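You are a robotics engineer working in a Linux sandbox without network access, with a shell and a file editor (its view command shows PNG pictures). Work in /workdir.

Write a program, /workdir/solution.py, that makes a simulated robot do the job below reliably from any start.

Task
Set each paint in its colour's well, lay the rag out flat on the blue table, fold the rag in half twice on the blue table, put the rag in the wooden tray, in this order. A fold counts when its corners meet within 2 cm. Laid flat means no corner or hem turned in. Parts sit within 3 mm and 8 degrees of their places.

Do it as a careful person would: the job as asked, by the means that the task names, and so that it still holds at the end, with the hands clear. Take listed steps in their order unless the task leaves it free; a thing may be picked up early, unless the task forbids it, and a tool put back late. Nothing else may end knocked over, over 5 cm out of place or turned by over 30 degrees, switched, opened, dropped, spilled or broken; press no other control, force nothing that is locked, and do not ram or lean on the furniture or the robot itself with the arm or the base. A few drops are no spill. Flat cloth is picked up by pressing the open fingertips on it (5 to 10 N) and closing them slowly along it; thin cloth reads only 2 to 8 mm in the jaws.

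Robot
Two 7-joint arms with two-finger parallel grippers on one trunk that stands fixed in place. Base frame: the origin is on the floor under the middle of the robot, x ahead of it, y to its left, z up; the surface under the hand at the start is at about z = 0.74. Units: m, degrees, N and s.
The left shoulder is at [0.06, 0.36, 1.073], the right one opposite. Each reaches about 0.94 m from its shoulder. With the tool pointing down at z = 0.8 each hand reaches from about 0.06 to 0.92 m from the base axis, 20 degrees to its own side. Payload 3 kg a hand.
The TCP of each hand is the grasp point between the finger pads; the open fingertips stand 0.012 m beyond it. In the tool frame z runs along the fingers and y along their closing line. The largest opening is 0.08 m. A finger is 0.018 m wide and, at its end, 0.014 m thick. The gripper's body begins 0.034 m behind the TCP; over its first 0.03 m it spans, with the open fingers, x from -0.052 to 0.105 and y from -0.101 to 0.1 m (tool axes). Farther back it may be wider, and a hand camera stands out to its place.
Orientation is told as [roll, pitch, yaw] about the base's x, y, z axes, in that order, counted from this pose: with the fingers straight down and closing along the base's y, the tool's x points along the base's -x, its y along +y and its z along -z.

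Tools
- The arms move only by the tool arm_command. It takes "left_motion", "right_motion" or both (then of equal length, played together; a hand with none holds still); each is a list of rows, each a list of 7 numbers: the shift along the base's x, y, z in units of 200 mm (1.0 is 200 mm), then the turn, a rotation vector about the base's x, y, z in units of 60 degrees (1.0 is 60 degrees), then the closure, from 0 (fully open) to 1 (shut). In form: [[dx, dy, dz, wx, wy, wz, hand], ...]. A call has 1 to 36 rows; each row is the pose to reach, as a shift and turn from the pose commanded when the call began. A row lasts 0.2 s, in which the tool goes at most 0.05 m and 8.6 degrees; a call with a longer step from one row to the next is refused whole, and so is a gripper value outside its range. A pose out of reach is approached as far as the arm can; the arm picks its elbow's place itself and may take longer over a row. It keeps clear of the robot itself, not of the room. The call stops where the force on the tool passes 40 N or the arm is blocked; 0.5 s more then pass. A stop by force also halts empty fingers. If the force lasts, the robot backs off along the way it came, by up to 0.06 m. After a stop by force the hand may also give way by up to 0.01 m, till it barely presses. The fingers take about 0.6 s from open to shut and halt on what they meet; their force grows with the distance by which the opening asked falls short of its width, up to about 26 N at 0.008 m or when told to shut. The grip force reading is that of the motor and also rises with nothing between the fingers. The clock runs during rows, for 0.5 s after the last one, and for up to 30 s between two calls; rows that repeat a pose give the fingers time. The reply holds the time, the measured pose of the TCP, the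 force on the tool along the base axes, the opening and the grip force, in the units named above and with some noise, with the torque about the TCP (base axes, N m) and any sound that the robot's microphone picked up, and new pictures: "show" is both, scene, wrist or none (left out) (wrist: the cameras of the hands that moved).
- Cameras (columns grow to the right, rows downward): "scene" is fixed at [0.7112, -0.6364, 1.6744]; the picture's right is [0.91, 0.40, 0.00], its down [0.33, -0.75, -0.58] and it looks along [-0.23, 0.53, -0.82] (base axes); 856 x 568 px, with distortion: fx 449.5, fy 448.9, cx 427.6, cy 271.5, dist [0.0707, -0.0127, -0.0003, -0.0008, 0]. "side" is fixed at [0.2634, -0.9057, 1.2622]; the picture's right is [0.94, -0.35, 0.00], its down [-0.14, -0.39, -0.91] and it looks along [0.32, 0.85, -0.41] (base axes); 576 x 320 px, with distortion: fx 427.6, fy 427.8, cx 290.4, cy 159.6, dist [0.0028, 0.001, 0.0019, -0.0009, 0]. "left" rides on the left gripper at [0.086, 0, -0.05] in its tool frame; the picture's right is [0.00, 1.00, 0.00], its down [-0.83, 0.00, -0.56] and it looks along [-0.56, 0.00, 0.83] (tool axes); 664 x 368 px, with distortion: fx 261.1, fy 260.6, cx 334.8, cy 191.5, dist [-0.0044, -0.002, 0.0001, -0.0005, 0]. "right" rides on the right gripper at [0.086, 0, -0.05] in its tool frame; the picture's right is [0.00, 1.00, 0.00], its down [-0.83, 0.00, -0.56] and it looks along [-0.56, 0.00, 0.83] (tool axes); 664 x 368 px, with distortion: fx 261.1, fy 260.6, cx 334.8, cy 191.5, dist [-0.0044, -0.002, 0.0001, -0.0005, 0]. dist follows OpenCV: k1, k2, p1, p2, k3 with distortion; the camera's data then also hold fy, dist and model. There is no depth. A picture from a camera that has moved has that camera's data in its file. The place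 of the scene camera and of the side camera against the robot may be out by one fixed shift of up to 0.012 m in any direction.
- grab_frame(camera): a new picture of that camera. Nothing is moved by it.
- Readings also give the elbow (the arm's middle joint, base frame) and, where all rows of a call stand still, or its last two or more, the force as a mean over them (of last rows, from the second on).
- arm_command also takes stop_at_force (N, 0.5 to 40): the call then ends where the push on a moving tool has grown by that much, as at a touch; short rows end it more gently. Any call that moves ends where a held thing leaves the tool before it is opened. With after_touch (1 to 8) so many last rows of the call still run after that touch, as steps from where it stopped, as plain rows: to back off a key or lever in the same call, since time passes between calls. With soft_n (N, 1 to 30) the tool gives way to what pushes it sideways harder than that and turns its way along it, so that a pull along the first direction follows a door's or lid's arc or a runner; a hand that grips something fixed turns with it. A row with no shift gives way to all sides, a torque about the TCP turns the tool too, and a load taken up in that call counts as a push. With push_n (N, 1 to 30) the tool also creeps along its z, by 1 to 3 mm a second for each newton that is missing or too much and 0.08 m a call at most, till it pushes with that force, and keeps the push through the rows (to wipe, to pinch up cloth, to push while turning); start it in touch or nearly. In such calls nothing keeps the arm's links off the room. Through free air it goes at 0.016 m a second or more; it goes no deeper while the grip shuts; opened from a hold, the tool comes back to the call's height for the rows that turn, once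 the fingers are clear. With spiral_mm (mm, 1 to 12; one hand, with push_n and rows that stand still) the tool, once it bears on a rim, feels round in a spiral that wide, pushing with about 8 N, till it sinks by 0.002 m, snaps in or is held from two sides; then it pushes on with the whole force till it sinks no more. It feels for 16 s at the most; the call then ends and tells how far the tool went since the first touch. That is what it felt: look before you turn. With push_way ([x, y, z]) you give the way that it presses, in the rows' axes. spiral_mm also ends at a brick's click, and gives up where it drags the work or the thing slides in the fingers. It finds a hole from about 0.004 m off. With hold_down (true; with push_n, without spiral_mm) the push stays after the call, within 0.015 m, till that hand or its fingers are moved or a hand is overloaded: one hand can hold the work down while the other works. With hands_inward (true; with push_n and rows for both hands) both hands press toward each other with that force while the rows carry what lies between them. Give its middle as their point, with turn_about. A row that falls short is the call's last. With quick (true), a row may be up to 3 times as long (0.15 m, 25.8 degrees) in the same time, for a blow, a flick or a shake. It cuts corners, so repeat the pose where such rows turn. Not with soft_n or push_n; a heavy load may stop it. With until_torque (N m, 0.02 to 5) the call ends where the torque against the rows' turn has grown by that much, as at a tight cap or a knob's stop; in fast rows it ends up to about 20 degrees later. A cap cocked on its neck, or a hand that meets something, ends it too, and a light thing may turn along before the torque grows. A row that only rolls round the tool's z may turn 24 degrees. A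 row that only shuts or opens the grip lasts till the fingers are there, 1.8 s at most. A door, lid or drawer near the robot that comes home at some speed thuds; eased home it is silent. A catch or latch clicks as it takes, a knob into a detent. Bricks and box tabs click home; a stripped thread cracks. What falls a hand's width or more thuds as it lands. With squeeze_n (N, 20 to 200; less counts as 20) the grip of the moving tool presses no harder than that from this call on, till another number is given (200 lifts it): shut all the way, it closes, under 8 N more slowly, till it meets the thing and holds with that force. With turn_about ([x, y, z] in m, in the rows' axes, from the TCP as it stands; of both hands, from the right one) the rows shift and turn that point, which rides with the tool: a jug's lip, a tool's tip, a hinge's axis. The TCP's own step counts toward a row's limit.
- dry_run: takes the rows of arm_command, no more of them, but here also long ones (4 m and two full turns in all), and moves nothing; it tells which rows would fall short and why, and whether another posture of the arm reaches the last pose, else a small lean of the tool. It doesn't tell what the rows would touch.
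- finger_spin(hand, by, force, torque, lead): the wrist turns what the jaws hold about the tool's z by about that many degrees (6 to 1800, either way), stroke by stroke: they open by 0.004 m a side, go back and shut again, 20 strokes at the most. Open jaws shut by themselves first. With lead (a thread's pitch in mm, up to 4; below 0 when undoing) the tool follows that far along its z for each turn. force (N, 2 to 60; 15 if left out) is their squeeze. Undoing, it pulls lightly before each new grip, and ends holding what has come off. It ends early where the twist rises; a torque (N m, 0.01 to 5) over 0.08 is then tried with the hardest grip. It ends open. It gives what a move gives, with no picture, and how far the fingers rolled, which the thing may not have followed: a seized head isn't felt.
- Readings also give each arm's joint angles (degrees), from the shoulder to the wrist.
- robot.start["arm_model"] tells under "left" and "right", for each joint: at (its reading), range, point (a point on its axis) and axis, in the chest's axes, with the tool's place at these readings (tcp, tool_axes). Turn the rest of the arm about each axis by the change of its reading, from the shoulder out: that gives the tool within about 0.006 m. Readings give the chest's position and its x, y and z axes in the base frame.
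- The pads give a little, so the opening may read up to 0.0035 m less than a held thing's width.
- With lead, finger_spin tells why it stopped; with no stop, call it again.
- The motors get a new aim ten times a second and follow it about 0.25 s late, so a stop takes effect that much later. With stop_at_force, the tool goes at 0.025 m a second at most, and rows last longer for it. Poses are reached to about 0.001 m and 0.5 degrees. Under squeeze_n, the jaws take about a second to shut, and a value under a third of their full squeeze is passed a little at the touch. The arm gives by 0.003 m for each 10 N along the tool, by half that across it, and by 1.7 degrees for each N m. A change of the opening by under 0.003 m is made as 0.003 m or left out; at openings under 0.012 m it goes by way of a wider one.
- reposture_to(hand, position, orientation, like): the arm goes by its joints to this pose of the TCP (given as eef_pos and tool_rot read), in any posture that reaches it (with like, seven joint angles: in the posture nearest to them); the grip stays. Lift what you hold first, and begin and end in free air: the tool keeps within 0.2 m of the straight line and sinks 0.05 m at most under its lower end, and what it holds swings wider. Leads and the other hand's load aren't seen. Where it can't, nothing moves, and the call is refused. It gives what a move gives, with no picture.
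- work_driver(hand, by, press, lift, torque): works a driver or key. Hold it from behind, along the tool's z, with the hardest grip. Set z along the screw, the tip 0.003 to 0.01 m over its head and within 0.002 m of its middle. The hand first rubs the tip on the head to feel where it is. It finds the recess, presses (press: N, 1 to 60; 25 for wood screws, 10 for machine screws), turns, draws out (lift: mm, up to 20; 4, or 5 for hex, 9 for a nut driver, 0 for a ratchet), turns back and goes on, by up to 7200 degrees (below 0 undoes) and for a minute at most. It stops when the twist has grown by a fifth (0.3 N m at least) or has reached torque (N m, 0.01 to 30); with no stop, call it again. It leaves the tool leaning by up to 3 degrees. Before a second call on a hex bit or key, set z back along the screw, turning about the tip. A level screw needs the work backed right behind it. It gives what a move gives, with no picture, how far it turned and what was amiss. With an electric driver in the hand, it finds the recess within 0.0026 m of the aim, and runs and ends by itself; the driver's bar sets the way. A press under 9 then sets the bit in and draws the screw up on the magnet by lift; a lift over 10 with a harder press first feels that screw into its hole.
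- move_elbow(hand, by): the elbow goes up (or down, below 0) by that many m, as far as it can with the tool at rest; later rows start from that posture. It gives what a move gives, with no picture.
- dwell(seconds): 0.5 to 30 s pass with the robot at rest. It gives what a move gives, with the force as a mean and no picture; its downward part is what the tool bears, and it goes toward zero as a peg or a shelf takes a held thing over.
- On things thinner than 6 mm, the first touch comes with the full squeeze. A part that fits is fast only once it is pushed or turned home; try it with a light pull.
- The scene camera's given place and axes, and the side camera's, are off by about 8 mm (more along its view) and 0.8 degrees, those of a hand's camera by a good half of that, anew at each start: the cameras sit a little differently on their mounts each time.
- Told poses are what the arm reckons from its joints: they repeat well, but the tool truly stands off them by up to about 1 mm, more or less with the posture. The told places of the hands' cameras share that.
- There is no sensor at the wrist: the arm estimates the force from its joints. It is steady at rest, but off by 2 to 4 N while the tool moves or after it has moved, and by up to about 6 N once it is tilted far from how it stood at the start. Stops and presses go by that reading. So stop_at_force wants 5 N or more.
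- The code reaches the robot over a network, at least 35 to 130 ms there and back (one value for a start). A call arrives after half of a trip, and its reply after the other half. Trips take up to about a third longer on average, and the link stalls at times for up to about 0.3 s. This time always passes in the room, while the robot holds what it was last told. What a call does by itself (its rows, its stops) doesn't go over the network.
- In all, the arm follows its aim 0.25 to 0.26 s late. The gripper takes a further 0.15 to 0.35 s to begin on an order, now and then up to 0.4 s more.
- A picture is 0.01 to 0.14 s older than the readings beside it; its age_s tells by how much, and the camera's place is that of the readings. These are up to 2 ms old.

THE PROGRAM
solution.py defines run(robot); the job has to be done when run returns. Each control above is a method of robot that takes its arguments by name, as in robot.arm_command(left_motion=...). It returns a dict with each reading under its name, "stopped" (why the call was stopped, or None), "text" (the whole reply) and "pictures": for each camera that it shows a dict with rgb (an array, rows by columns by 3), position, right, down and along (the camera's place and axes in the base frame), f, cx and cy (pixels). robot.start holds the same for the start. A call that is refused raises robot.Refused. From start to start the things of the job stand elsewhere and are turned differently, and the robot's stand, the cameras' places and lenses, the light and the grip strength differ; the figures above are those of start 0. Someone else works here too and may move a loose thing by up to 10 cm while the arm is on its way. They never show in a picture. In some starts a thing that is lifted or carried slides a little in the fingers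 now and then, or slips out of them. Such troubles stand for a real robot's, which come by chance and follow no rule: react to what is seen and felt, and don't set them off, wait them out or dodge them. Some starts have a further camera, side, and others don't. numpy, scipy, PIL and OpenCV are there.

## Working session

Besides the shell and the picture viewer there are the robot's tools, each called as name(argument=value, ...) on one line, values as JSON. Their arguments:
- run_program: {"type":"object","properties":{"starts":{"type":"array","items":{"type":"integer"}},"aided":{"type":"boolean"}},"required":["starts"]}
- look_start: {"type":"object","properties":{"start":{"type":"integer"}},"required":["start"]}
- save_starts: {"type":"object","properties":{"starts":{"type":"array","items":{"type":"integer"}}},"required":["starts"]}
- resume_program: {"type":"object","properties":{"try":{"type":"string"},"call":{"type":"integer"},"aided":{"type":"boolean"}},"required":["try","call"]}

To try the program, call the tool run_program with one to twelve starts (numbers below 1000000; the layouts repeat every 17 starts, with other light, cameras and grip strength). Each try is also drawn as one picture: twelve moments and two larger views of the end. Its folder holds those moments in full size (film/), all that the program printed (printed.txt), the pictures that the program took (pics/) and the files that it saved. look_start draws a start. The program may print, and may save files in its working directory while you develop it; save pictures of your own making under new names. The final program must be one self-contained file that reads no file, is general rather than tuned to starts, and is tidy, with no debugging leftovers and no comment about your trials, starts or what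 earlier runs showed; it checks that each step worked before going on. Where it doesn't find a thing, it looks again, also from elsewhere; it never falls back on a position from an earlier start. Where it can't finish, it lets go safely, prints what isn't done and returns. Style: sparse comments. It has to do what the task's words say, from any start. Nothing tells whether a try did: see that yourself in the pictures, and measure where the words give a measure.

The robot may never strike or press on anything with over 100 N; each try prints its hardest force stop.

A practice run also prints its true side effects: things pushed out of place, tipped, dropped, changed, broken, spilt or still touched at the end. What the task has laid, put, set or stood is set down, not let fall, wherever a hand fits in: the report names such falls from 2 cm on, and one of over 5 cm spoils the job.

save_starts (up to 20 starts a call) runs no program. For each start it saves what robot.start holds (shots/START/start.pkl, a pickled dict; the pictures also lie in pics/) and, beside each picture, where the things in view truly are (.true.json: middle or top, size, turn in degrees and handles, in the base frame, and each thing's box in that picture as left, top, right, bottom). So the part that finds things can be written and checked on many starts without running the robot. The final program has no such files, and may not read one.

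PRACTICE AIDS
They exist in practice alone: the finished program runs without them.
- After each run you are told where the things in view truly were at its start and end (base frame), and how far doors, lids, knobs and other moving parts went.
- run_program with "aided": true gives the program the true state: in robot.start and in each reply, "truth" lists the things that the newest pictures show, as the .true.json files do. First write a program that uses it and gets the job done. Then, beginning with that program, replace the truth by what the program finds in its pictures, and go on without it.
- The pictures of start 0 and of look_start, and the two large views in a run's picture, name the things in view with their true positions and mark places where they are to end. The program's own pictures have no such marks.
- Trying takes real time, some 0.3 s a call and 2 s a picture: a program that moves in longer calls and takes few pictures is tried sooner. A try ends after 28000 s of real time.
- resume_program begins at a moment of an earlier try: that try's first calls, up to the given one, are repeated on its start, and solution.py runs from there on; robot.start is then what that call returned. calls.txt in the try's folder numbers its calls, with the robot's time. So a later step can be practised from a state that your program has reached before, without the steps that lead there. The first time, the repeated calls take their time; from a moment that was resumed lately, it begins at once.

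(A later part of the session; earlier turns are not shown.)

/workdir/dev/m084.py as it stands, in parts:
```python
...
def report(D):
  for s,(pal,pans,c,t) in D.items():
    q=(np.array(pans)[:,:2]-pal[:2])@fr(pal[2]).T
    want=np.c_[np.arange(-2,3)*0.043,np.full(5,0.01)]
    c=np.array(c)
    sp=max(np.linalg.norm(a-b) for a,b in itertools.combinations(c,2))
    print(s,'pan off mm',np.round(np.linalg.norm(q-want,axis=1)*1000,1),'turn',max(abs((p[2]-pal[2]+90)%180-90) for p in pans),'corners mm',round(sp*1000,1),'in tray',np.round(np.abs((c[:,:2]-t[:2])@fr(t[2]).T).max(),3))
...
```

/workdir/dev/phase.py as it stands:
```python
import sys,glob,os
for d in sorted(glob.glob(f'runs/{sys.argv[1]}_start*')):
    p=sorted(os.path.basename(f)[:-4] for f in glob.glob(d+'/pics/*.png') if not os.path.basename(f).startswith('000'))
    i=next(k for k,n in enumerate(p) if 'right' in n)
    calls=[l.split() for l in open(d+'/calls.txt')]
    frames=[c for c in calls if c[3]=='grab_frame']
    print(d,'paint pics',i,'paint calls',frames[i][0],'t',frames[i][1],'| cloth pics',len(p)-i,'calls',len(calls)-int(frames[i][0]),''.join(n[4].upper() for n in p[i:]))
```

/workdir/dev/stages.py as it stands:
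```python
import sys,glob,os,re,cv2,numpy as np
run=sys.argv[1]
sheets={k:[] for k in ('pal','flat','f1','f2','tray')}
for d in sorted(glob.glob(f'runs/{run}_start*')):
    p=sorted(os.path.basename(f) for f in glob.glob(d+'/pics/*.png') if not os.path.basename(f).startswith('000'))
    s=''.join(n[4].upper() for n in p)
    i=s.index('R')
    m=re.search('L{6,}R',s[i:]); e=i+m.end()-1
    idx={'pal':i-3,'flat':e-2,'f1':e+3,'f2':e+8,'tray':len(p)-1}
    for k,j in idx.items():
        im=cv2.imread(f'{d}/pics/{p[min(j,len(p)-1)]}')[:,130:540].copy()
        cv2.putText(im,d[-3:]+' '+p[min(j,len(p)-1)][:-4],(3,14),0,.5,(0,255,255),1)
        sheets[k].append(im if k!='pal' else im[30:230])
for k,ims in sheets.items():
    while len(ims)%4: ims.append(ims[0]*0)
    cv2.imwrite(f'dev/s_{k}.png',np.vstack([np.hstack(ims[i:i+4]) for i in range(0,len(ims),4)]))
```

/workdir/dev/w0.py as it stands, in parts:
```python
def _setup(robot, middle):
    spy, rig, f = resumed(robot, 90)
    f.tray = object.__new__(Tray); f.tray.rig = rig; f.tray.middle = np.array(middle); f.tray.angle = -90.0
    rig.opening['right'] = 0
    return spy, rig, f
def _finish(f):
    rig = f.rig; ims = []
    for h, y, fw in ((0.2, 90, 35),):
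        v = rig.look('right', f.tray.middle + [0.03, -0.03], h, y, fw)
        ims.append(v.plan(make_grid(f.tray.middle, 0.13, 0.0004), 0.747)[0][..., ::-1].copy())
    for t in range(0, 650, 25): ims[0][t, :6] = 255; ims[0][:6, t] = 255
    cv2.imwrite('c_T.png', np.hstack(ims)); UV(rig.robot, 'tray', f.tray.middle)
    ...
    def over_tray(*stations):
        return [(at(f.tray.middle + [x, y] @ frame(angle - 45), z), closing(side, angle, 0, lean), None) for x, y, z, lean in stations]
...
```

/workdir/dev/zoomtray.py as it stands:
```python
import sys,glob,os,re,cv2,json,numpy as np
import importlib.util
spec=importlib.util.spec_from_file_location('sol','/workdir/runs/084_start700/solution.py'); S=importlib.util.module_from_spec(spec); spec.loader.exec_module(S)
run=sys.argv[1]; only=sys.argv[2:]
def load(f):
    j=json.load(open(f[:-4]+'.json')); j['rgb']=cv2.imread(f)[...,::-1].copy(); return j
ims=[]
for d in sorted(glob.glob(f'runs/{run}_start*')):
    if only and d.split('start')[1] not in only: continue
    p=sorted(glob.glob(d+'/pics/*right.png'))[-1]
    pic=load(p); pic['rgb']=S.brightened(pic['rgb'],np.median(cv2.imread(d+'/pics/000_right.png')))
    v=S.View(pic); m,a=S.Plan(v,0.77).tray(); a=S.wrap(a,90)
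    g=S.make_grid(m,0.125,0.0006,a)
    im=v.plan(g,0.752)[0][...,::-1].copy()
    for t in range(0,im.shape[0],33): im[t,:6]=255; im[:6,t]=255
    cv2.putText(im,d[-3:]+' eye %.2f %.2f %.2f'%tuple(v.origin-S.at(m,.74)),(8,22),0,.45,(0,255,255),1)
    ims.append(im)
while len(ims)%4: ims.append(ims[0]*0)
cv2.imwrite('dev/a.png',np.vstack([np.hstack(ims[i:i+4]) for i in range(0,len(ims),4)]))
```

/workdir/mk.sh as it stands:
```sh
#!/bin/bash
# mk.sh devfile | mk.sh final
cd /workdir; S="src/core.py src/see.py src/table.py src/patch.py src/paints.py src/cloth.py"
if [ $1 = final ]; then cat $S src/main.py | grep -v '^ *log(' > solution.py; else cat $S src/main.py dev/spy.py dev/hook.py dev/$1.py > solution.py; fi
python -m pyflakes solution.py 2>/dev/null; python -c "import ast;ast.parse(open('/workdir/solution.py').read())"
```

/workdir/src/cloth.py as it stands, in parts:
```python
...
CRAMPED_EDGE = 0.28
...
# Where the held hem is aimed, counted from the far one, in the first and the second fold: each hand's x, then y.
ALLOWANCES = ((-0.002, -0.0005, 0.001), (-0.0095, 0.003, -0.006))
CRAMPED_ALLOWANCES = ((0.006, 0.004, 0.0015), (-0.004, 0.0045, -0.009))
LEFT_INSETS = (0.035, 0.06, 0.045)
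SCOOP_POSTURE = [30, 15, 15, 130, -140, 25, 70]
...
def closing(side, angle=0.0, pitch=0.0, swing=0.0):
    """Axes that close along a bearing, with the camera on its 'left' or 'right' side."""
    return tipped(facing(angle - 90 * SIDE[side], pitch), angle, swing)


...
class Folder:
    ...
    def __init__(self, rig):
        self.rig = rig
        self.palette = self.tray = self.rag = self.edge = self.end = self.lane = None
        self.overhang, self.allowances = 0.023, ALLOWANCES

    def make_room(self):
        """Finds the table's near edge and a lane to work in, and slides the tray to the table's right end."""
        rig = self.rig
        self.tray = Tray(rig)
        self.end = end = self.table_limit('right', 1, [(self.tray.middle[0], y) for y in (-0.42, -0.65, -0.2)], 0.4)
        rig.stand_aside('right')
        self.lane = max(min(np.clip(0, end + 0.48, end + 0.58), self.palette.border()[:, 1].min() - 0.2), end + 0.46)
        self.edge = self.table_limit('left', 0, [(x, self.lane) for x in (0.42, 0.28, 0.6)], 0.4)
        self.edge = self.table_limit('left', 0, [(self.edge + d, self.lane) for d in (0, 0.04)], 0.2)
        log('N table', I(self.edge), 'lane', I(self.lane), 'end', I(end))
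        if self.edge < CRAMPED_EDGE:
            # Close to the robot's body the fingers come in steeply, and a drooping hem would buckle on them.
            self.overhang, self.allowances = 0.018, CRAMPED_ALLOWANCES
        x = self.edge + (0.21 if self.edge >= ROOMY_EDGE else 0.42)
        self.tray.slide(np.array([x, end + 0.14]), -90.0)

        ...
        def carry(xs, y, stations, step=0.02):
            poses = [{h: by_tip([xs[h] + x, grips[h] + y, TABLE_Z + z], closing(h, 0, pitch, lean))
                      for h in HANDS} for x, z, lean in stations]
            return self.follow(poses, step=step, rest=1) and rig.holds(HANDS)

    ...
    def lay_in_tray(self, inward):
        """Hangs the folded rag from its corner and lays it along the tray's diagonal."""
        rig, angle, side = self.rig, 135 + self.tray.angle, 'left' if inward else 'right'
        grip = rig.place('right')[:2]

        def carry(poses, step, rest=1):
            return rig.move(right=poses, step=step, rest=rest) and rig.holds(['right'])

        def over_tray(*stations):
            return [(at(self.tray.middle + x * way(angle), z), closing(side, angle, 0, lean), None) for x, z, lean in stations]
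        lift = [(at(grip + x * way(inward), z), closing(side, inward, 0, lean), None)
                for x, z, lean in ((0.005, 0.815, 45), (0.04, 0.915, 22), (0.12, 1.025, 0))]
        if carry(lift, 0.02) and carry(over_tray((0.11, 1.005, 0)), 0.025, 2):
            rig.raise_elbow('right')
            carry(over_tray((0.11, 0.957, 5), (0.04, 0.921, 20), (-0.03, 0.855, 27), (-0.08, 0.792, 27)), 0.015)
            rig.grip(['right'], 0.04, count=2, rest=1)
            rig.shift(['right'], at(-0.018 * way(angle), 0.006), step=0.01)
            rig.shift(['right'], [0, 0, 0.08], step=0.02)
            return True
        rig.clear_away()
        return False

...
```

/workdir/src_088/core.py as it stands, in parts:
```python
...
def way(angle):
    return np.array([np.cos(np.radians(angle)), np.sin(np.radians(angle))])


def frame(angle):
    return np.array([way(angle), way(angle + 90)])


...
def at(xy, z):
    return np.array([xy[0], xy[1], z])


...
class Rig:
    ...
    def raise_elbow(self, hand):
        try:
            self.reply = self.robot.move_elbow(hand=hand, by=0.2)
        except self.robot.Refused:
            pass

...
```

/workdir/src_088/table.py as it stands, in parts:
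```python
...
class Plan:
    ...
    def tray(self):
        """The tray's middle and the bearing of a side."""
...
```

View /workdir/runs/093_start868/c_T.png

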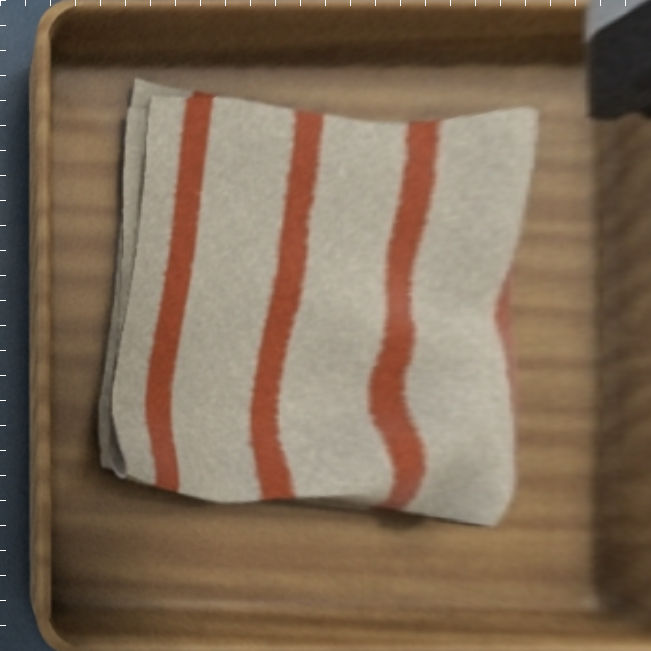

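```bash
cd /workdir; python - <<'E'
p='src/cloth.py'; s=open(p).read()
def rep(a,b):
    global s
    assert s.count(a)==1,a
    s=s.replace(a,b)
rep("""ALLOWANCES = ((-0.002, -0.0005, 0.001), (-0.0095, 0.003, -0.006))
CRAMPED_ALLOWANCES = ((0.006, 0.004, 0.0015), (-0.004, 0.0045, -0.009))
""","""CRAMPED_ALLOWANCES = np.array([(0.0065, 0.005, 0.0015), (-0.006, 0.0055, -0.009)])
NEAR_ALLOWANCES = np.array([(-0.004, 0.001, 0.0005), (-0.011, 0.003, -0.007)])
FAR_ALLOWANCES = np.array([(-0.002, -0.0015, 0.002), (-0.015, 0.0045, -0.002)])
""")
rep("""        self.palette = self.tray = self.rag = self.edge = self.end = self.lane = None
        self.overhang, self.allowances = 0.023, ALLOWANCES
""","""        self.palette = self.tray = self.rag = self.edge = self.end = self.lane = self.overhang = self.allowances = None
""")
rep("""        if self.edge < CRAMPED_EDGE:
            # Close""","""        far = np.interp(self.edge, (0.3, 0.5), (0, 1))
        self.overhang, self.allowances = 0.023, (1 - far) * NEAR_ALLOWANCES + far * FAR_ALLOWANCES
        if self.edge < CRAMPED_EDGE:
            # Close""")
rep("""            return [(at(self.tray.middle + x * way(angle), z), closing(side, angle, 0, lean), None) for x, z, lean in stations]
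""","""            return [(at(self.tray.middle + [x, y] @ frame(angle - 45), z), closing(side, angle, 0, lean), None)
                    for x, y, z, lean in stations]
""")
rep("""        if carry(lift, 0.02) and carry(over_tray((0.11, 1.005, 0)), 0.025, 2):
            rig.raise_elbow('right')
            carry(over_tray((0.11, 0.957, 5), (0.04, 0.921, 20), (-0.03, 0.855, 27), (-0.08, 0.792, 27)), 0.015)
""","""        if carry(lift, 0.02) and carry(over_tray((0.098, 0.072, 1.005, 0)), 0.025, 2):
            rig.raise_elbow('right')
            # The hanging halves splay and the lower one lands early; a draw along its hem takes up the slack.
            carry(over_tray((0.098, 0.072, 0.957, 5), (0.056, 0.024, 0.921, 20), (0.009, -0.023, 0.858, 27),
                            (-0.031, -0.033, 0.835, 27), (-0.059, -0.053, 0.792, 27)), 0.015)
""")
open(p,'w').write(s)
E
cat dev/w0.py > dev/w1.py; cat >> dev/w1.py <<'E'
def run(robot):
    spy, rig, f = _setup(robot, [0.714, -0.372])
    print(f.lay_in_tray(90.0))
    _finish(f)
E
./mk.sh w1
```

```text
(no output)
```

resume_program(try="090_start868", call=231, aided=true)

```text
start 868: the program ran to its end; ended at 457 s after 9 calls; force stops 0; side effects: cloth tray was pushed out of place; picture: runs/094_start868/film.png
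truly, at the start (base frame, m): enamel palette middle [0.578, 0.441, 0.745], turned -78.0 degrees; paint pan middle [0.404, 0.49, 0.751], turned -69.0 degrees; paint pan middle [0.437, 0.404, 0.751], turned -64.0 degrees; paint pan middle [0.371, 0.577, 0.751], turned -74.0 degrees; paint pan middle [0.388, 0.534, 0.751], turned -64.0 degrees; paint pan middle [0.421, 0.447, 0.751], turned -74.0 degrees; rag middle [0.517, 0.194, 0.751], its own corners [[0.376, 0.294, 0.741], [0.38, 0.12, 0.744], [0.659, 0.071, 0.741], [0.654, 0.284, 0.741]], 57% lying open; blue table top [0.645, 0.19, 0.74], turned 90.0 degrees; cloth tray top [0.501, -0.035, 0.745], turned -96.0 degrees; wooden tray middle [0.501, -0.035, 0.755], turned -96.0 degrees; grey paint tray middle [0.404, 0.49, 0.745], turned -69.0 degrees
truly, at the end (base frame, m): enamel palette middle [0.578, 0.441, 0.745], turned -78.0 degrees; paint pan middle [0.404, 0.49, 0.751], turned -69.0 degrees; paint pan middle [0.437, 0.404, 0.751], turned -64.0 degrees; paint pan middle [0.371, 0.577, 0.751], turned -74.0 degrees; paint pan middle [0.388, 0.534, 0.751], turned -64.0 degrees; paint pan middle [0.421, 0.447, 0.751], turned -74.0 degrees; rag middle [0.714, -0.382, 0.751], its own corners [[0.621, -0.448, 0.75], [0.634, -0.45, 0.751], [0.631, -0.442, 0.753], [0.627, -0.45, 0.746]], 27% lying open; blue table top [0.645, 0.19, 0.74], turned 90.0 degrees; cloth tray top [0.714, -0.372, 0.745], turned -90.0 degrees; wooden tray middle [0.714, -0.372, 0.755], turned -90.0 degrees; grey paint tray middle [0.404, 0.49, 0.745], turned -69.0 degrees
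True
```

```bash
cd /workdir; grep "UV\|STOP\|TEXT" runs/094_start868/log.txt | cut -c1-170
```

```text
    TEXT right hand out of reach, approached as far as the arm can: row 1
UV tray u [-93 -80 -83 -87] v [-76 -78 -70 -78] z [10 11 13  6] max 13 top 37 open 0.27
```

View /workdir/runs/094_start868/c_T.png

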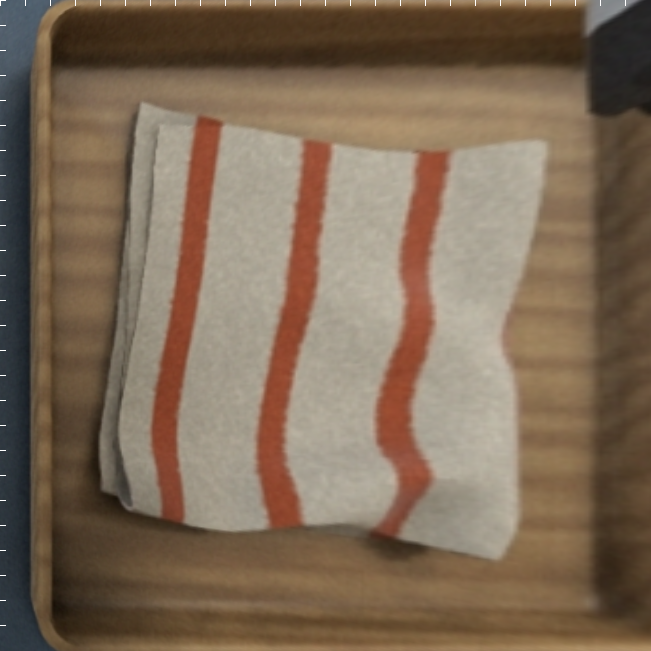

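```bash
cd /workdir; ./mk.sh final; grep -n "log(\|open(" solution.py; timeout 100 python dev/fake.py 2>&1 | tail -3; cp solution.py final_095.py; rm -rf src_095; cp -r src src_095; diff final_088.py solution.py
```

```text
Done
298 calls
909a910
> ROOMY_EDGE = 0.32
912,913c913,915
< ALLOWANCES = ((-0.002, -0.0025, 0.002), (-0.0095, 0.0005, -0.006))
< CRAMPED_ALLOWANCES = ((0.005, 0.004, 0.0015), (-0.004, 0.0025, -0.007))
---
> CRAMPED_ALLOWANCES = np.array([(0.0065, 0.005, 0.0015), (-0.006, 0.0055, -0.009)])
> NEAR_ALLOWANCES = np.array([(-0.004, 0.001, 0.0005), (-0.011, 0.003, -0.007)])
> FAR_ALLOWANCES = np.array([(-0.002, -0.0015, 0.002), (-0.015, 0.0045, -0.002)])
995,996c997
<         self.palette = self.tray = self.rag = self.edge = self.end = self.lane = None
<         self.overhang, self.allowances = 0.023, ALLOWANCES
---
>         self.palette = self.tray = self.rag = self.edge = self.end = self.lane = self.overhang = self.allowances = None
1007c1008,1009
<         x = max(self.edge + 0.21, 0.5)
---
>         far = np.interp(self.edge, (0.3, 0.5), (0, 1))
>         self.overhang, self.allowances = 0.023, (1 - far) * NEAR_ALLOWANCES + far * FAR_ALLOWANCES
1010c1012,1013
<             x, self.overhang, self.allowances = self.edge + 0.42, 0.018, CRAMPED_ALLOWANCES
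---
>             self.overhang, self.allowances = 0.018, CRAMPED_ALLOWANCES
>         x = self.edge + (0.21 if self.edge >= ROOMY_EDGE else 0.42)
1393c1396
<         if self.edge >= CRAMPED_EDGE:
---
>         if self.edge >= ROOMY_EDGE:
1427c1430,1431
<             return [(at(self.tray.middle + x * way(angle), z), closing(side, angle, 0, lean), None) for x, z, lean in stations]
---
>             return [(at(self.tray.middle + [x, y] @ frame(angle - 45), z), closing(side, angle, 0, lean), None)
>                     for x, y, z, lean in stations]
1430c1434
<         if carry(lift, 0.02) and carry(over_tray((0.11, 1.005, 0)), 0.025, 2):
---
>         if carry(lift, 0.02) and carry(over_tray((0.098, 0.072, 1.005, 0)), 0.025, 2):
1432c1436,1438
<             carry(over_tray((0.11, 0.957, 5), (0.04, 0.921, 20), (-0.03, 0.855, 27), (-0.08, 0.792, 27)), 0.015)
---
>             # The hanging halves splay and the lower one lands early; a draw along its hem takes up the slack.
>             carry(over_tray((0.098, 0.072, 0.957, 5), (0.056, 0.024, 0.921, 20), (0.009, -0.023, 0.858, 27),
>                             (-0.031, -0.033, 0.835, 27), (-0.059, -0.053, 0.792, 27)), 0.015)
```

run_program(starts=[2040,2041,2042,2043,2044,2046,2047,2049,2051,2052,2054,2056])

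```text
start 2040: the program ran to its end; ended at 610 s after 315 calls; force stops 0; side effects: none; picture: runs/095_start2040/film.png
truly, at the start (base frame, m): enamel palette middle [0.623, 0.586, 0.745], turned 150.0 degrees; paint pan middle [0.438, 0.526, 0.751], turned -86.0 degrees; paint pan middle [0.444, 0.433, 0.751], turned -81.0 degrees; paint pan middle [0.431, 0.619, 0.751], turned -91.0 degrees; paint pan middle [0.434, 0.572, 0.751], turned -81.0 degrees; paint pan middle [0.441, 0.48, 0.751], turned -91.0 degrees; rag middle [0.567, 0.194, 0.751], its own corners [[0.426, 0.294, 0.741], [0.43, 0.12, 0.744], [0.711, 0.072, 0.741], [0.704, 0.285, 0.741]], 58% lying open; blue table top [0.695, 0.19, 0.74], turned 90.0 degrees; cloth tray top [0.554, -0.078, 0.745], turned -62.0 degrees; wooden tray middle [0.554, -0.078, 0.755], turned -62.0 degrees; grey paint tray middle [0.438, 0.526, 0.745], turned -86.0 degrees
truly, at the end (base frame, m): enamel palette middle [0.623, 0.586, 0.745], turned 150.0 degrees; paint pan middle [0.692, 0.535, 0.752], turned -29.0 degrees; paint pan middle [0.655, 0.557, 0.752], turned -30.0 degrees; paint pan middle [0.617, 0.578, 0.752], turned -30.0 degrees; paint pan middle [0.58, 0.598, 0.752], turned -30.0 degrees; paint pan middle [0.543, 0.62, 0.752], turned -30.0 degrees; rag middle [0.556, -0.093, 0.751], its own corners [[0.509, -0.194, 0.748], [0.509, -0.191, 0.749], [0.501, -0.184, 0.751], [0.514, -0.189, 0.746]], 27% lying open; blue table top [0.695, 0.19, 0.74], turned 90.0 degrees; cloth tray top [0.552, -0.08, 0.745], turned -63.0 degrees; grey paint tray middle [0.438, 0.526, 0.745], turned -86.0 degrees; wooden tray middle [0.552, -0.08, 0.755], turned -63.0 degrees
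Done

start 2041: the program ran to its end; ended at 605 s after 327 calls; force stops 0; side effects: none; picture: runs/095_start2041/film.png
truly, at the start (base frame, m): enamel palette middle [0.578, 0.441, 0.745], turned -78.0 degrees; paint pan middle [0.404, 0.49, 0.751], turned -69.0 degrees; paint pan middle [0.437, 0.404, 0.751], turned -64.0 degrees; paint pan middle [0.371, 0.577, 0.751], turned -74.0 degrees; paint pan middle [0.388, 0.534, 0.751], turned -64.0 degrees; paint pan middle [0.421, 0.447, 0.751], turned -74.0 degrees; rag middle [0.517, 0.194, 0.751], its own corners [[0.376, 0.294, 0.741], [0.38, 0.12, 0.744], [0.659, 0.071, 0.741], [0.654, 0.284, 0.741]], 57% lying open; blue table top [0.645, 0.19, 0.74], turned 90.0 degrees; cloth tray top [0.501, -0.035, 0.745], turned -96.0 degrees; grey paint tray middle [0.404, 0.49, 0.745], turned -69.0 degrees; wooden tray middle [0.501, -0.035, 0.755], turned -96.0 degrees
truly, at the end (base frame, m): enamel palette middle [0.578, 0.439, 0.745], turned -78.0 degrees; paint pan middle [0.57, 0.525, 0.752], turned -78.0 degrees; paint pan middle [0.579, 0.483, 0.752], turned -78.0 degrees; paint pan middle [0.588, 0.441, 0.752], turned -78.0 degrees; paint pan middle [0.597, 0.399, 0.752], turned -77.0 degrees; paint pan middle [0.606, 0.357, 0.752], turned -78.0 degrees; rag middle [0.498, -0.043, 0.75], its own corners [[0.405, -0.103, 0.751], [0.408, -0.095, 0.751], [0.404, -0.09, 0.753], [0.406, -0.099, 0.746]], 27% lying open; blue table top [0.645, 0.19, 0.74], turned 90.0 degrees; cloth tray top [0.501, -0.031, 0.745], turned -97.0 degrees; grey paint tray middle [0.404, 0.49, 0.745], turned -69.0 degrees
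Done

start 2042: the program ran to its end; ended at 629 s after 332 calls; force stops 0; side effects: none; picture: runs/095_start2042/film.png
truly, at the start (base frame, m): enamel palette middle [0.778, 0.439, 0.745], turned 165.0 degrees; paint pan middle [0.573, 0.366, 0.751], turned -85.0 degrees; paint pan middle [0.582, 0.273, 0.751], turned -80.0 degrees; paint pan middle [0.564, 0.458, 0.751], turned -90.0 degrees; paint pan middle [0.569, 0.412, 0.751], turned -80.0 degrees; paint pan middle [0.577, 0.319, 0.751], turned -90.0 degrees; rag middle [0.717, 0.095, 0.752], its own corners [[0.575, 0.194, 0.741], [0.58, 0.019, 0.744], [0.859, -0.027, 0.741], [0.854, 0.185, 0.741]], 57% lying open; blue table top [0.845, 0.09, 0.74], turned 90.0 degrees; cloth tray top [0.777, -0.135, 0.745], turned -116.0 degrees; grey paint tray middle [0.573, 0.366, 0.745], turned -85.0 degrees; wooden tray middle [0.777, -0.135, 0.755], turned -116.0 degrees
truly, at the end (base frame, m): enamel palette middle [0.775, 0.439, 0.745], turned 166.0 degrees; paint pan middle [0.856, 0.409, 0.752], turned -14.0 degrees; paint pan middle [0.815, 0.419, 0.752], turned -14.0 degrees; paint pan middle [0.773, 0.429, 0.752], turned -14.0 degrees; paint pan middle [0.731, 0.439, 0.752], turned -14.0 degrees; paint pan middle [0.69, 0.45, 0.752], turned -13.0 degrees; rag middle [0.772, -0.148, 0.75], its own corners [[0.662, -0.162, 0.75], [0.663, -0.167, 0.75], [0.67, -0.155, 0.752], [0.668, -0.164, 0.746]], 28% lying open; blue table top [0.845, 0.09, 0.74], turned 90.0 degrees; cloth tray top [0.78, -0.141, 0.745], turned -117.0 degrees; grey paint tray middle [0.573, 0.366, 0.745], turned -85.0 degrees
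Done

start 2043: the program ran to its end; ended at 662 s after 345 calls; force stops 0; side effects: none; picture: runs/095_start2043/film.png
truly, at the start (base frame, m): enamel palette middle [0.725, 0.496, 0.745], turned 147.0 degrees; paint pan middle [0.518, 0.484, 0.751], turned -90.0 degrees; paint pan middle [0.518, 0.391, 0.751], turned -85.0 degrees; paint pan middle [0.518, 0.577, 0.751], turned -95.0 degrees; paint pan middle [0.518, 0.53, 0.751], turned -85.0 degrees; paint pan middle [0.518, 0.438, 0.751], turned -95.0 degrees; rag middle [0.667, 0.194, 0.75], its own corners [[0.526, 0.294, 0.741], [0.529, 0.12, 0.744], [0.814, 0.073, 0.741], [0.804, 0.285, 0.741]], 59% lying open; blue table top [0.795, 0.19, 0.74], turned 90.0 degrees; cloth tray top [0.716, -0.063, 0.745], turned -87.0 degrees; wooden tray middle [0.716, -0.063, 0.755], turned -87.0 degrees; grey paint tray middle [0.518, 0.484, 0.745], turned -90.0 degrees
truly, at the end (base frame, m): enamel palette middle [0.725, 0.497, 0.745], turned 147.0 degrees; paint pan middle [0.792, 0.443, 0.752], turned -31.0 degrees; paint pan middle [0.756, 0.466, 0.752], turned -32.0 degrees; paint pan middle [0.72, 0.489, 0.752], turned -32.0 degrees; paint pan middle [0.683, 0.512, 0.752], turned -33.0 degrees; paint pan middle [0.647, 0.535, 0.752], turned -32.0 degrees; rag middle [0.709, -0.069, 0.75], its own corners [[0.629, -0.144, 0.75], [0.628, -0.139, 0.75], [0.626, -0.135, 0.752], [0.631, -0.14, 0.746]], 26% lying open; blue table top [0.795, 0.19, 0.74], turned 90.0 degrees; cloth tray top [0.717, -0.062, 0.745], turned -87.0 degrees; grey paint tray middle [0.518, 0.484, 0.745], turned -90.0 degrees
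Done

start 2044: the program ran to its end; ended at 567 s after 313 calls; force stops 0; side effects: none; picture: runs/095_start2044/film.png
truly, at the start (base frame, m): enamel palette middle [0.721, 0.623, 0.745], turned 96.0 degrees; paint pan middle [0.531, 0.595, 0.751], turned -88.0 degrees; paint pan middle [0.535, 0.502, 0.751], turned -83.0 degrees; paint pan middle [0.527, 0.688, 0.751], turned -93.0 degrees; paint pan middle [0.529, 0.641, 0.751], turned -83.0 degrees; paint pan middle [0.533, 0.548, 0.751], turned -93.0 degrees; rag middle [0.667, 0.294, 0.75], its own corners [[0.526, 0.394, 0.741], [0.529, 0.22, 0.744], [0.814, 0.173, 0.741], [0.804, 0.385, 0.741]], 59% lying open; blue table top [0.795, 0.29, 0.74], turned 90.0 degrees; cloth tray top [0.633, 0.043, 0.745], turned -120.0 degrees; grey paint tray middle [0.531, 0.595, 0.745], turned -88.0 degrees; wooden tray middle [0.633, 0.043, 0.755], turned -120.0 degrees
truly, at the end (base frame, m): enamel palette middle [0.721, 0.623, 0.745], turned 96.0 degrees; paint pan middle [0.719, 0.536, 0.752], turned -84.0 degrees; paint pan middle [0.715, 0.579, 0.752], turned -84.0 degrees; paint pan middle [0.711, 0.622, 0.752], turned -84.0 degrees; paint pan middle [0.707, 0.665, 0.752], turned -84.0 degrees; paint pan middle [0.703, 0.707, 0.752], turned -84.0 degrees; rag middle [0.622, 0.031, 0.75], its own corners [[0.511, 0.011, 0.749], [0.518, 0.011, 0.75], [0.518, 0.016, 0.752], [0.516, 0.012, 0.746]], 27% lying open; blue table top [0.795, 0.29, 0.74], turned 90.0 degrees; cloth tray top [0.63, 0.04, 0.745], turned -119.0 degrees; grey paint tray middle [0.531, 0.595, 0.745], turned -88.0 degrees
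Done

start 2046: the program ran to its end; ended at 584 s after 335 calls; force stops 1, the hardest at 40 N; side effects: none; picture: runs/095_start2046/film.png
truly, at the start (base frame, m): enamel palette middle [0.499, 0.372, 0.745], turned 59.0 degrees; paint pan middle [0.314, 0.455, 0.751], turned -86.0 degrees; paint pan middle [0.32, 0.362, 0.751], turned -81.0 degrees; paint pan middle [0.307, 0.548, 0.751], turned -91.0 degrees; paint pan middle [0.31, 0.501, 0.751], turned -81.0 degrees; paint pan middle [0.317, 0.409, 0.751], turned -91.0 degrees; rag middle [0.467, 0.144, 0.75], its own corners [[0.325, 0.244, 0.741], [0.329, 0.07, 0.744], [0.614, 0.023, 0.741], [0.604, 0.236, 0.741]], 59% lying open; blue table top [0.595, 0.14, 0.74], turned 90.0 degrees; cloth tray top [0.512, -0.154, 0.745], turned -74.0 degrees; wooden tray middle [0.512, -0.154, 0.755], turned -74.0 degrees; grey paint tray middle [0.314, 0.455, 0.745], turned -86.0 degrees
truly, at the end (base frame, m): enamel palette middle [0.499, 0.371, 0.745], turned 59.0 degrees; paint pan middle [0.446, 0.302, 0.752], turned -121.0 degrees; paint pan middle [0.468, 0.339, 0.752], turned -121.0 degrees; paint pan middle [0.491, 0.376, 0.752], turned -121.0 degrees; paint pan middle [0.512, 0.413, 0.752], turned -121.0 degrees; paint pan middle [0.534, 0.45, 0.752], turned -121.0 degrees; rag middle [0.511, -0.16, 0.75], its own corners [[0.448, -0.249, 0.748], [0.441, -0.242, 0.75], [0.439, -0.238, 0.752], [0.447, -0.245, 0.746]], 27% lying open; blue table top [0.595, 0.14, 0.74], turned 90.0 degrees; cloth tray top [0.509, -0.149, 0.745], turned -75.0 degrees; grey paint tray middle [0.314, 0.455, 0.745], turned -86.0 degrees; wooden tray middle [0.509, -0.149, 0.755], turned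 -75.0 degrees
Done

start 2047: the program ran to its end; ended at 578 s after 314 calls; force stops 0; side effects: none; picture: runs/095_start2047/film.png
truly, at the start (base frame, m): enamel palette middle [0.63, 0.363, 0.745], turned -29.0 degrees; paint pan middle [0.429, 0.368, 0.751], turned -81.0 degrees; paint pan middle [0.444, 0.276, 0.751], turned -76.0 degrees; paint pan middle [0.414, 0.459, 0.751], turned -86.0 degrees; paint pan middle [0.421, 0.414, 0.751], turned -76.0 degrees; paint pan middle [0.437, 0.322, 0.751], turned -86.0 degrees; rag middle [0.567, 0.094, 0.751], its own corners [[0.426, 0.194, 0.741], [0.43, 0.02, 0.744], [0.714, -0.027, 0.741], [0.704, 0.186, 0.741]], 58% lying open; blue table top [0.695, 0.09, 0.74], turned 90.0 degrees; cloth tray top [0.587, -0.157, 0.745], turned -114.0 degrees; grey paint tray middle [0.429, 0.368, 0.745], turned -81.0 degrees; wooden tray middle [0.587, -0.157, 0.755], turned -114.0 degrees
truly, at the end (base frame, m): enamel palette middle [0.63, 0.363, 0.745], turned -29.0 degrees; paint pan middle [0.56, 0.414, 0.752], turned -29.0 degrees; paint pan middle [0.597, 0.393, 0.752], turned -29.0 degrees; paint pan middle [0.635, 0.372, 0.752], turned -30.0 degrees; paint pan middle [0.672, 0.35, 0.752], turned -29.0 degrees; paint pan middle [0.71, 0.33, 0.752], turned -30.0 degrees; rag middle [0.582, -0.156, 0.75], its own corners [[0.472, -0.187, 0.75], [0.482, -0.177, 0.751], [0.481, -0.173, 0.753], [0.476, -0.185, 0.746]], 27% lying open; blue table top [0.695, 0.09, 0.74], turned 90.0 degrees; cloth tray top [0.586, -0.149, 0.745], turned -114.0 degrees; grey paint tray middle [0.429, 0.368, 0.745], turned -81.0 degrees; wooden tray middle [0.586, -0.149, 0.755], turned -114.0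 degrees
Done

start 2049: the program ran to its end; ended at 577 s after 311 calls; force stops 0; side effects: none; picture: runs/095_start2049/film.png
truly, at the start (base frame, m): enamel palette middle [0.653, 0.397, 0.745], turned -96.0 degrees; paint pan middle [0.494, 0.487, 0.751], turned -103.0 degrees; paint pan middle [0.473, 0.396, 0.751], turned -98.0 degrees; paint pan middle [0.516, 0.577, 0.751], turned -108.0 degrees; paint pan middle [0.505, 0.532, 0.751], turned -98.0 degrees; paint pan middle [0.484, 0.441, 0.751], turned -108.0 degrees; rag middle [0.617, 0.144, 0.75], its own corners [[0.476, 0.244, 0.741], [0.479, 0.07, 0.744], [0.764, 0.023, 0.741], [0.754, 0.235, 0.741]], 59% lying open; blue table top [0.745, 0.14, 0.74], turned 90.0 degrees; cloth tray top [0.62, -0.118, 0.745], turned -122.0 degrees; wooden tray middle [0.62, -0.118, 0.755], turned -122.0 degrees; grey paint tray middle [0.494, 0.487, 0.745], turned -103.0 degrees
truly, at the end (base frame, m): enamel palette middle [0.653, 0.396, 0.745], turned -96.0 degrees; paint pan middle [0.672, 0.481, 0.752], turned -96.0 degrees; paint pan middle [0.667, 0.438, 0.752], turned -96.0 degrees; paint pan middle [0.663, 0.395, 0.752], turned -96.0 degrees; paint pan middle [0.659, 0.352, 0.752], turned -96.0 degrees; paint pan middle [0.654, 0.31, 0.752], turned -95.0 degrees; rag middle [0.615, -0.131, 0.75], its own corners [[0.504, -0.144, 0.749], [0.508, -0.143, 0.751], [0.51, -0.137, 0.752], [0.51, -0.146, 0.746]], 27% lying open; blue table top [0.745, 0.14, 0.74], turned 90.0 degrees; cloth tray top [0.624, -0.123, 0.745], turned -122.0 degrees; grey paint tray middle [0.494, 0.486, 0.745], turned -103.0 degrees; wooden tray middle [0.624, -0.123, 0.755], turned -122.0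 degrees
Done

start 2051: the program ran to its end; ended at 608 s after 317 calls; force stops 0; side effects: none; picture: runs/095_start2051/film.png
truly, at the start (base frame, m): enamel palette middle [0.632, 0.472, 0.745], turned -14.0 degrees; paint pan middle [0.429, 0.47, 0.751], turned -98.0 degrees; paint pan middle [0.417, 0.378, 0.751], turned -93.0 degrees; paint pan middle [0.442, 0.562, 0.751], turned -103.0 degrees; paint pan middle [0.436, 0.516, 0.751], turned -93.0 degrees; paint pan middle [0.423, 0.424, 0.751], turned -103.0 degrees; rag middle [0.567, 0.144, 0.75], its own corners [[0.426, 0.244, 0.741], [0.429, 0.07, 0.744], [0.714, 0.023, 0.741], [0.704, 0.235, 0.741]], 59% lying open; blue table top [0.695, 0.14, 0.74], turned 90.0 degrees; cloth tray top [0.485, -0.171, 0.745], turned -91.0 degrees; wooden tray middle [0.485, -0.171, 0.755], turned -91.0 degrees; grey paint tray middle [0.429, 0.47, 0.745], turned -98.0 degrees
truly, at the end (base frame, m): enamel palette middle [0.633, 0.473, 0.745], turned -13.0 degrees; paint pan middle [0.551, 0.503, 0.752], turned -14.0 degrees; paint pan middle [0.593, 0.493, 0.752], turned -13.0 degrees; paint pan middle [0.635, 0.483, 0.752], turned -13.0 degrees; paint pan middle [0.677, 0.473, 0.752], turned -13.0 degrees; paint pan middle [0.718, 0.463, 0.752], turned -13.0 degrees; rag middle [0.478, -0.175, 0.75], its own corners [[0.386, -0.241, 0.748], [0.395, -0.239, 0.75], [0.389, -0.232, 0.752], [0.39, -0.238, 0.746]], 27% lying open; blue table top [0.695, 0.14, 0.74], turned 90.0 degrees; cloth tray top [0.48, -0.173, 0.745], turned -91.0 degrees; grey paint tray middle [0.43, 0.47, 0.745], turned -98.0 degrees; wooden tray middle [0.48, -0.173, 0.755], turned -91.0 degrees
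Done

start 2052: the program ran to its end; ended at 607 s after 316 calls; force stops 0; side effects: none; picture: runs/095_start2052/film.png
truly, at the start (base frame, m): enamel palette middle [0.667, 0.545, 0.745], turned -101.0 degrees; paint pan middle [0.533, 0.552, 0.751], turned -87.0 degrees; paint pan middle [0.538, 0.459, 0.751], turned -82.0 degrees; paint pan middle [0.528, 0.644, 0.751], turned -92.0 degrees; paint pan middle [0.531, 0.598, 0.751], turned -82.0 degrees; paint pan middle [0.535, 0.505, 0.751], turned -92.0 degrees; rag middle [0.667, 0.244, 0.75], its own corners [[0.526, 0.344, 0.741], [0.529, 0.17, 0.744], [0.814, 0.123, 0.741], [0.804, 0.335, 0.741]], 59% lying open; blue table top [0.795, 0.24, 0.74], turned 90.0 degrees; cloth tray top [0.75, -0.062, 0.745], turned -97.0 degrees; wooden tray middle [0.75, -0.062, 0.755], turned -97.0 degrees; grey paint tray middle [0.533, 0.552, 0.745], turned -87.0 degrees
truly, at the end (base frame, m): enamel palette middle [0.668, 0.546, 0.745], turned -101.0 degrees; paint pan middle [0.693, 0.628, 0.752], turned -101.0 degrees; paint pan middle [0.686, 0.586, 0.752], turned -101.0 degrees; paint pan middle [0.678, 0.544, 0.752], turned -101.0 degrees; paint pan middle [0.67, 0.502, 0.752], turned -101.0 degrees; paint pan middle [0.662, 0.46, 0.752], turned -101.0 degrees; rag middle [0.749, -0.066, 0.75], its own corners [[0.654, -0.122, 0.752], [0.657, -0.118, 0.752], [0.656, -0.113, 0.753], [0.657, -0.12, 0.746]], 27% lying open; blue table top [0.795, 0.24, 0.74], turned 90.0 degrees; cloth tray top [0.751, -0.06, 0.745], turned -97.0 degrees; grey paint tray middle [0.533, 0.552, 0.745], turned -87.0 degrees
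Done

start 2054: the program ran to its end; ended at 610 s after 315 calls; force stops 0; side effects: none; picture: runs/095_start2054/film.png
truly, at the start (base frame, m): enamel palette middle [0.63, 0.506, 0.745], turned 105.0 degrees; paint pan middle [0.443, 0.534, 0.751], turned -98.0 degrees; paint pan middle [0.429, 0.442, 0.751], turned -93.0 degrees; paint pan middle [0.456, 0.626, 0.751], turned -103.0 degrees; paint pan middle [0.449, 0.58, 0.751], turned -93.0 degrees; paint pan middle [0.436, 0.488, 0.751], turned -103.0 degrees; rag middle [0.567, 0.245, 0.752], its own corners [[0.426, 0.344, 0.741], [0.43, 0.169, 0.744], [0.705, 0.124, 0.741], [0.703, 0.336, 0.741]], 57% lying open; blue table top [0.695, 0.24, 0.74], turned 90.0 degrees; cloth tray top [0.544, 0.02, 0.745], turned -88.0 degrees; wooden tray middle [0.544, 0.02, 0.755], turned -88.0 degrees; grey paint tray middle [0.443, 0.534, 0.745], turned -98.0 degrees
truly, at the end (base frame, m): enamel palette middle [0.629, 0.504, 0.745], turned 104.0 degrees; paint pan middle [0.641, 0.418, 0.752], turned -76.0 degrees; paint pan middle [0.63, 0.46, 0.752], turned -76.0 degrees; paint pan middle [0.62, 0.502, 0.752], turned -76.0 degrees; paint pan middle [0.609, 0.543, 0.752], turned -76.0 degrees; paint pan middle [0.599, 0.585, 0.752], turned -76.0 degrees; rag middle [0.537, 0.011, 0.75], its own corners [[0.457, -0.061, 0.748], [0.452, -0.056, 0.75], [0.448, -0.052, 0.752], [0.459, -0.06, 0.746]], 27% lying open; blue table top [0.695, 0.24, 0.74], turned 90.0 degrees; cloth tray top [0.541, 0.02, 0.745], turned -88.0 degrees; grey paint tray middle [0.442, 0.534, 0.745], turned -98.0 degrees
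Done

start 2056: the program ran to its end; ended at 572 s after 315 calls; force stops 0; side effects: none; picture: runs/095_start2056/film.png
truly, at the start (base frame, m): enamel palette middle [0.633, 0.579, 0.745], turned -103.0 degrees; paint pan middle [0.483, 0.574, 0.751], turned -86.0 degrees; paint pan middle [0.49, 0.481, 0.751], turned -81.0 degrees; paint pan middle [0.476, 0.666, 0.751], turned -91.0 degrees; paint pan middle [0.479, 0.62, 0.751], turned -81.0 degrees; paint pan middle [0.486, 0.527, 0.751], turned -91.0 degrees; rag middle [0.616, 0.246, 0.754], its own corners [[0.476, 0.337, 0.741], [0.481, 0.172, 0.746], [0.752, 0.115, 0.741], [0.751, 0.337, 0.741]], 57% lying open; blue table top [0.745, 0.24, 0.74], turned 90.0 degrees; cloth tray top [0.59, 0.034, 0.745], turned -67.0 degrees; wooden tray middle [0.59, 0.034, 0.755], turned -67.0 degrees; grey paint tray middle [0.483, 0.574, 0.745], turned -86.0 degrees
truly, at the end (base frame, m): enamel palette middle [0.633, 0.579, 0.745], turned -103.0 degrees; paint pan middle [0.662, 0.661, 0.752], turned -103.0 degrees; paint pan middle [0.652, 0.619, 0.752], turned -103.0 degrees; paint pan middle [0.642, 0.578, 0.752], turned -103.0 degrees; paint pan middle [0.633, 0.535, 0.752], turned -103.0 degrees; paint pan middle [0.624, 0.494, 0.752], turned -103.0 degrees; rag middle [0.587, 0.027, 0.75], its own corners [[0.534, -0.07, 0.75], [0.532, -0.067, 0.751], [0.529, -0.062, 0.753], [0.537, -0.067, 0.746]], 27% lying open; blue table top [0.745, 0.24, 0.74], turned 90.0 degrees; cloth tray top [0.585, 0.039, 0.745], turned -68.0 degrees; grey paint tray middle [0.482, 0.574, 0.745], turned -86.0 degrees
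Done
```

```bash
cd /workdir; cat > dev/m095.py <<'E'
from m084 import report
D={
2040:((0.623,0.586,150),[(0.692,0.535,-29),(0.655,0.557,-30),(0.617,0.578,-30),(0.58,0.598,-30),(0.543,0.62,-30)],[[0.509,-0.194,0.748],[0.509,-0.191,0.749],[0.501,-0.184,0.751],[0.514,-0.189,0.746]],(0.552,-0.08,-63)),
2041:((0.578,0.439,-78),[(0.57,0.525,-78),(0.579,0.483,-78),(0.588,0.441,-78),(0.597,0.399,-77),(0.606,0.357,-78)],[[0.405,-0.103,0.751],[0.408,-0.095,0.751],[0.404,-0.09,0.753],[0.406,-0.099,0.746]],(0.501,-0.031,-97)),
2042:((0.775,0.439,166),[(0.856,0.409,-14),(0.815,0.419,-14),(0.773,0.429,-14),(0.731,0.439,-14),(0.69,0.45,-13)],[[0.662,-0.162,0.75],[0.663,-0.167,0.75],[0.67,-0.155,0.752],[0.668,-0.164,0.746]],(0.78,-0.141,-117)),
2043:((0.725,0.497,147),[(0.792,0.443,-31),(0.756,0.466,-32),(0.72,0.489,-32),(0.683,0.512,-33),(0.647,0.535,-32)],[[0.629,-0.144,0.75],[0.628,-0.139,0.75],[0.626,-0.135,0.752],[0.631,-0.14,0.746]],(0.717,-0.062,-87)),
2044:((0.721,0.623,96),[(0.719,0.536,-84),(0.715,0.579,-84),(0.711,0.622,-84),(0.707,0.665,-84),(0.703,0.707,-84)],[[0.511,0.011,0.749],[0.518,0.011,0.75],[0.518,0.016,0.752],[0.516,0.012,0.746]],(0.63,0.04,-119)),
2046:((0.499,0.371,59),[(0.446,0.302,-121),(0.468,0.339,-121),(0.491,0.376,-121),(0.512,0.413,-121),(0.534,0.45,-121)],[[0.448,-0.249,0.748],[0.441,-0.242,0.75],[0.439,-0.238,0.752],[0.447,-0.245,0.746]],(0.509,-0.149,-75)),
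2047:((0.63,0.363,-29),[(0.56,0.414,-29),(0.597,0.393,-29),(0.635,0.372,-30),(0.672,0.35,-29),(0.71,0.33,-30)],[[0.472,-0.187,0.75],[0.482,-0.177,0.751],[0.481,-0.173,0.753],[0.476,-0.185,0.746]],(0.586,-0.149,-114)),
2049:((0.653,0.396,-96),[(0.672,0.481,-96),(0.667,0.438,-96),(0.663,0.395,-96),(0.659,0.352,-96),(0.654,0.31,-95)],[[0.504,-0.144,0.749],[0.508,-0.143,0.751],[0.51,-0.137,0.752],[0.51,-0.146,0.746]],(0.624,-0.123,-122)),
2051:((0.633,0.473,-13),[(0.551,0.503,-14),(0.593,0.493,-13),(0.635,0.483,-13),(0.677,0.473,-13),(0.718,0.463,-13)],[[0.386,-0.241,0.748],[0.395,-0.239,0.75],[0.389,-0.232,0.752],[0.39,-0.238,0.746]],(0.48,-0.173,-91)),
2052:((0.668,0.546,-101),[(0.693,0.628,-101),(0.686,0.586,-101),(0.678,0.544,-101),(0.67,0.502,-101),(0.662,0.46,-101)],[[0.654,-0.122,0.752],[0.657,-0.118,0.752],[0.656,-0.113,0.753],[0.657,-0.12,0.746]],(0.751,-0.06,-97)),
2054:((0.629,0.504,104),[(0.641,0.418,-76),(0.63,0.46,-76),(0.62,0.502,-76),(0.609,0.543,-76),(0.599,0.585,-76)],[[0.457,-0.061,0.748],[0.452,-0.056,0.75],[0.448,-0.052,0.752],[0.459,-0.06,0.746]],(0.541,0.02,-88)),
2056:((0.633,0.579,-103),[(0.662,0.661,-103),(0.652,0.619,-103),(0.642,0.578,-103),(0.633,0.535,-103),(0.624,0.494,-103)],[[0.534,-0.07,0.75],[0.532,-0.067,0.751],[0.529,-0.062,0.753],[0.537,-0.067,0.746]],(0.585,0.039,-68)),
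}
report(D)
E
(cd dev; python m095.py | tail -12); python dev/phase.py 095; python dev/stages.py 095; python dev/zoomf2.py 095; cp dev/a.png dev/a_f2.png; python dev/zoomtray.py 095; grep -n -i "stop\|N\b" runs/095_start2046/calls.txt | head; cat runs/095_start2046/printed.txt
```

```text
2040 pan off mm [0.8 1.2 1.2 1.1 0.6] turn 1 corners mm 14.8 in tray 0.093
2041 pan off mm [0.2 0.2 0.2 0.3 0.3] turn 1 corners mm 13.2 in tray 0.089
2042 pan off mm [0.5 0.7 0.5 0.7 0.9] turn 1 corners mm 14.0 in tray 0.096
2043 pan off mm [1.3 0.9 0.6 0.5 0.6] turn 2 corners mm 9.7 in tray 0.095
2044 pan off mm [1.1 0.6 0.1 0.5 1.1] turn 0 corners mm 9.1 in tray 0.09
2046 pan off mm [0.5 0.4 0.6 0.6 0.7] turn 0 corners mm 14.8 in tray 0.091
2047 pan off mm [0.7 0.5 0.3 1.  0.1] turn 1 corners mm 16.9 in tray 0.089
2049 pan off mm [0.5 0.5 0.1 0.6 0.6] turn 1 corners mm 10.8 in tray 0.091
2051 pan off mm [1.  0.7 0.4 0.2 1.1] turn 1 corners mm 10.3 in tray 0.093
2052 pan off mm [1.3 0.3 0.2 0.4 0.7] turn 0 corners mm 9.9 in tray 0.089
2054 pan off mm [0.9 0.3 0.8 0.3 0.5] turn 0 corners mm 14.9 in tray 0.095
2056 pan off mm [0.5 0.5 1.5 0.2 1.2] turn 0 corners mm 11.7 in tray 0.09
runs/095_start2040 paint pics 28 paint calls 103 t 177.7 | cloth pics 29 calls 212 RRLLRRLLLLLLLLRLRLLLLRLLRLRRR
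runs/095_start2041 paint pics 28 paint calls 105 t 173.6 | cloth pics 33 calls 222 RRRLLRRLLLLLLLLLLRLRLLLLRLRRRRRRR
runs/095_start2042 paint pics 31 paint calls 120 t 209.4 | cloth pics 30 calls 212 RRRLLRRLLLLLLLLRLRLLLLRLLRLRRR
runs/095_start2043 paint pics 35 paint calls 132 t 226.3 | cloth pics 31 calls 213 RRRLLRRLLLLLLLLLRLRLLLLRLLRLRRR
runs/095_start2044 paint pics 28 paint calls 101 t 142.0 | cloth pics 31 calls 212 RRRLLRRLLLLLLLLLRLRLLLLRLLRLRRR
runs/095_start2046 paint pics 28 paint calls 104 t 168.4 | cloth pics 31 calls 231 RRRLLRRLLLLLLLLRLRLLLLRLRRRRRRR
runs/095_start2047 paint pics 28 paint calls 102 t 145.6 | cloth pics 29 calls 212 RRLLRRLLLLLLLLRLRLLLLRLLRLRRR
runs/095_start2049 paint pics 28 paint calls 101 t 149.3 | cloth pics 29 calls 210 RRLLRRLLLLLLLLRLRLLLLRLLRLRRR
runs/095_start2051 paint pics 28 paint calls 104 t 167.2 | cloth pics 30 calls 213 RRRLLRRLLLLLLLLRLRLLLLRLLRLRRR
runs/095_start2052 paint pics 28 paint calls 105 t 181.3 | cloth pics 31 calls 211 RRRLLRRLLLLLLLLLRLRLLLLRLLRLRRR
runs/095_start2054 paint pics 28 paint calls 103 t 174.0 | cloth pics 30 calls 212 RRRLLRRLLLLLLLLRLRLLLLRLLRLRRR
runs/095_start2056 paint pics 28 paint calls 103 t 149.5 | cloth pics 31 calls 212 RRRLLRRLLLLLLLLLRLRLLLLRLLRLRRR
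215:215 362.2 s dry_run
216:216 362.2 s dry_run
217:217 362.3 s dry_run
218:218 362.3 s dry_run
219:219 362.4 s dry_run
220:220 362.4 s dry_run
221:221 362.4 s dry_run
222:222 362.5 s dry_run
223:223 362.6 s dry_run
224:224 362.6 s dry_run
Done
```

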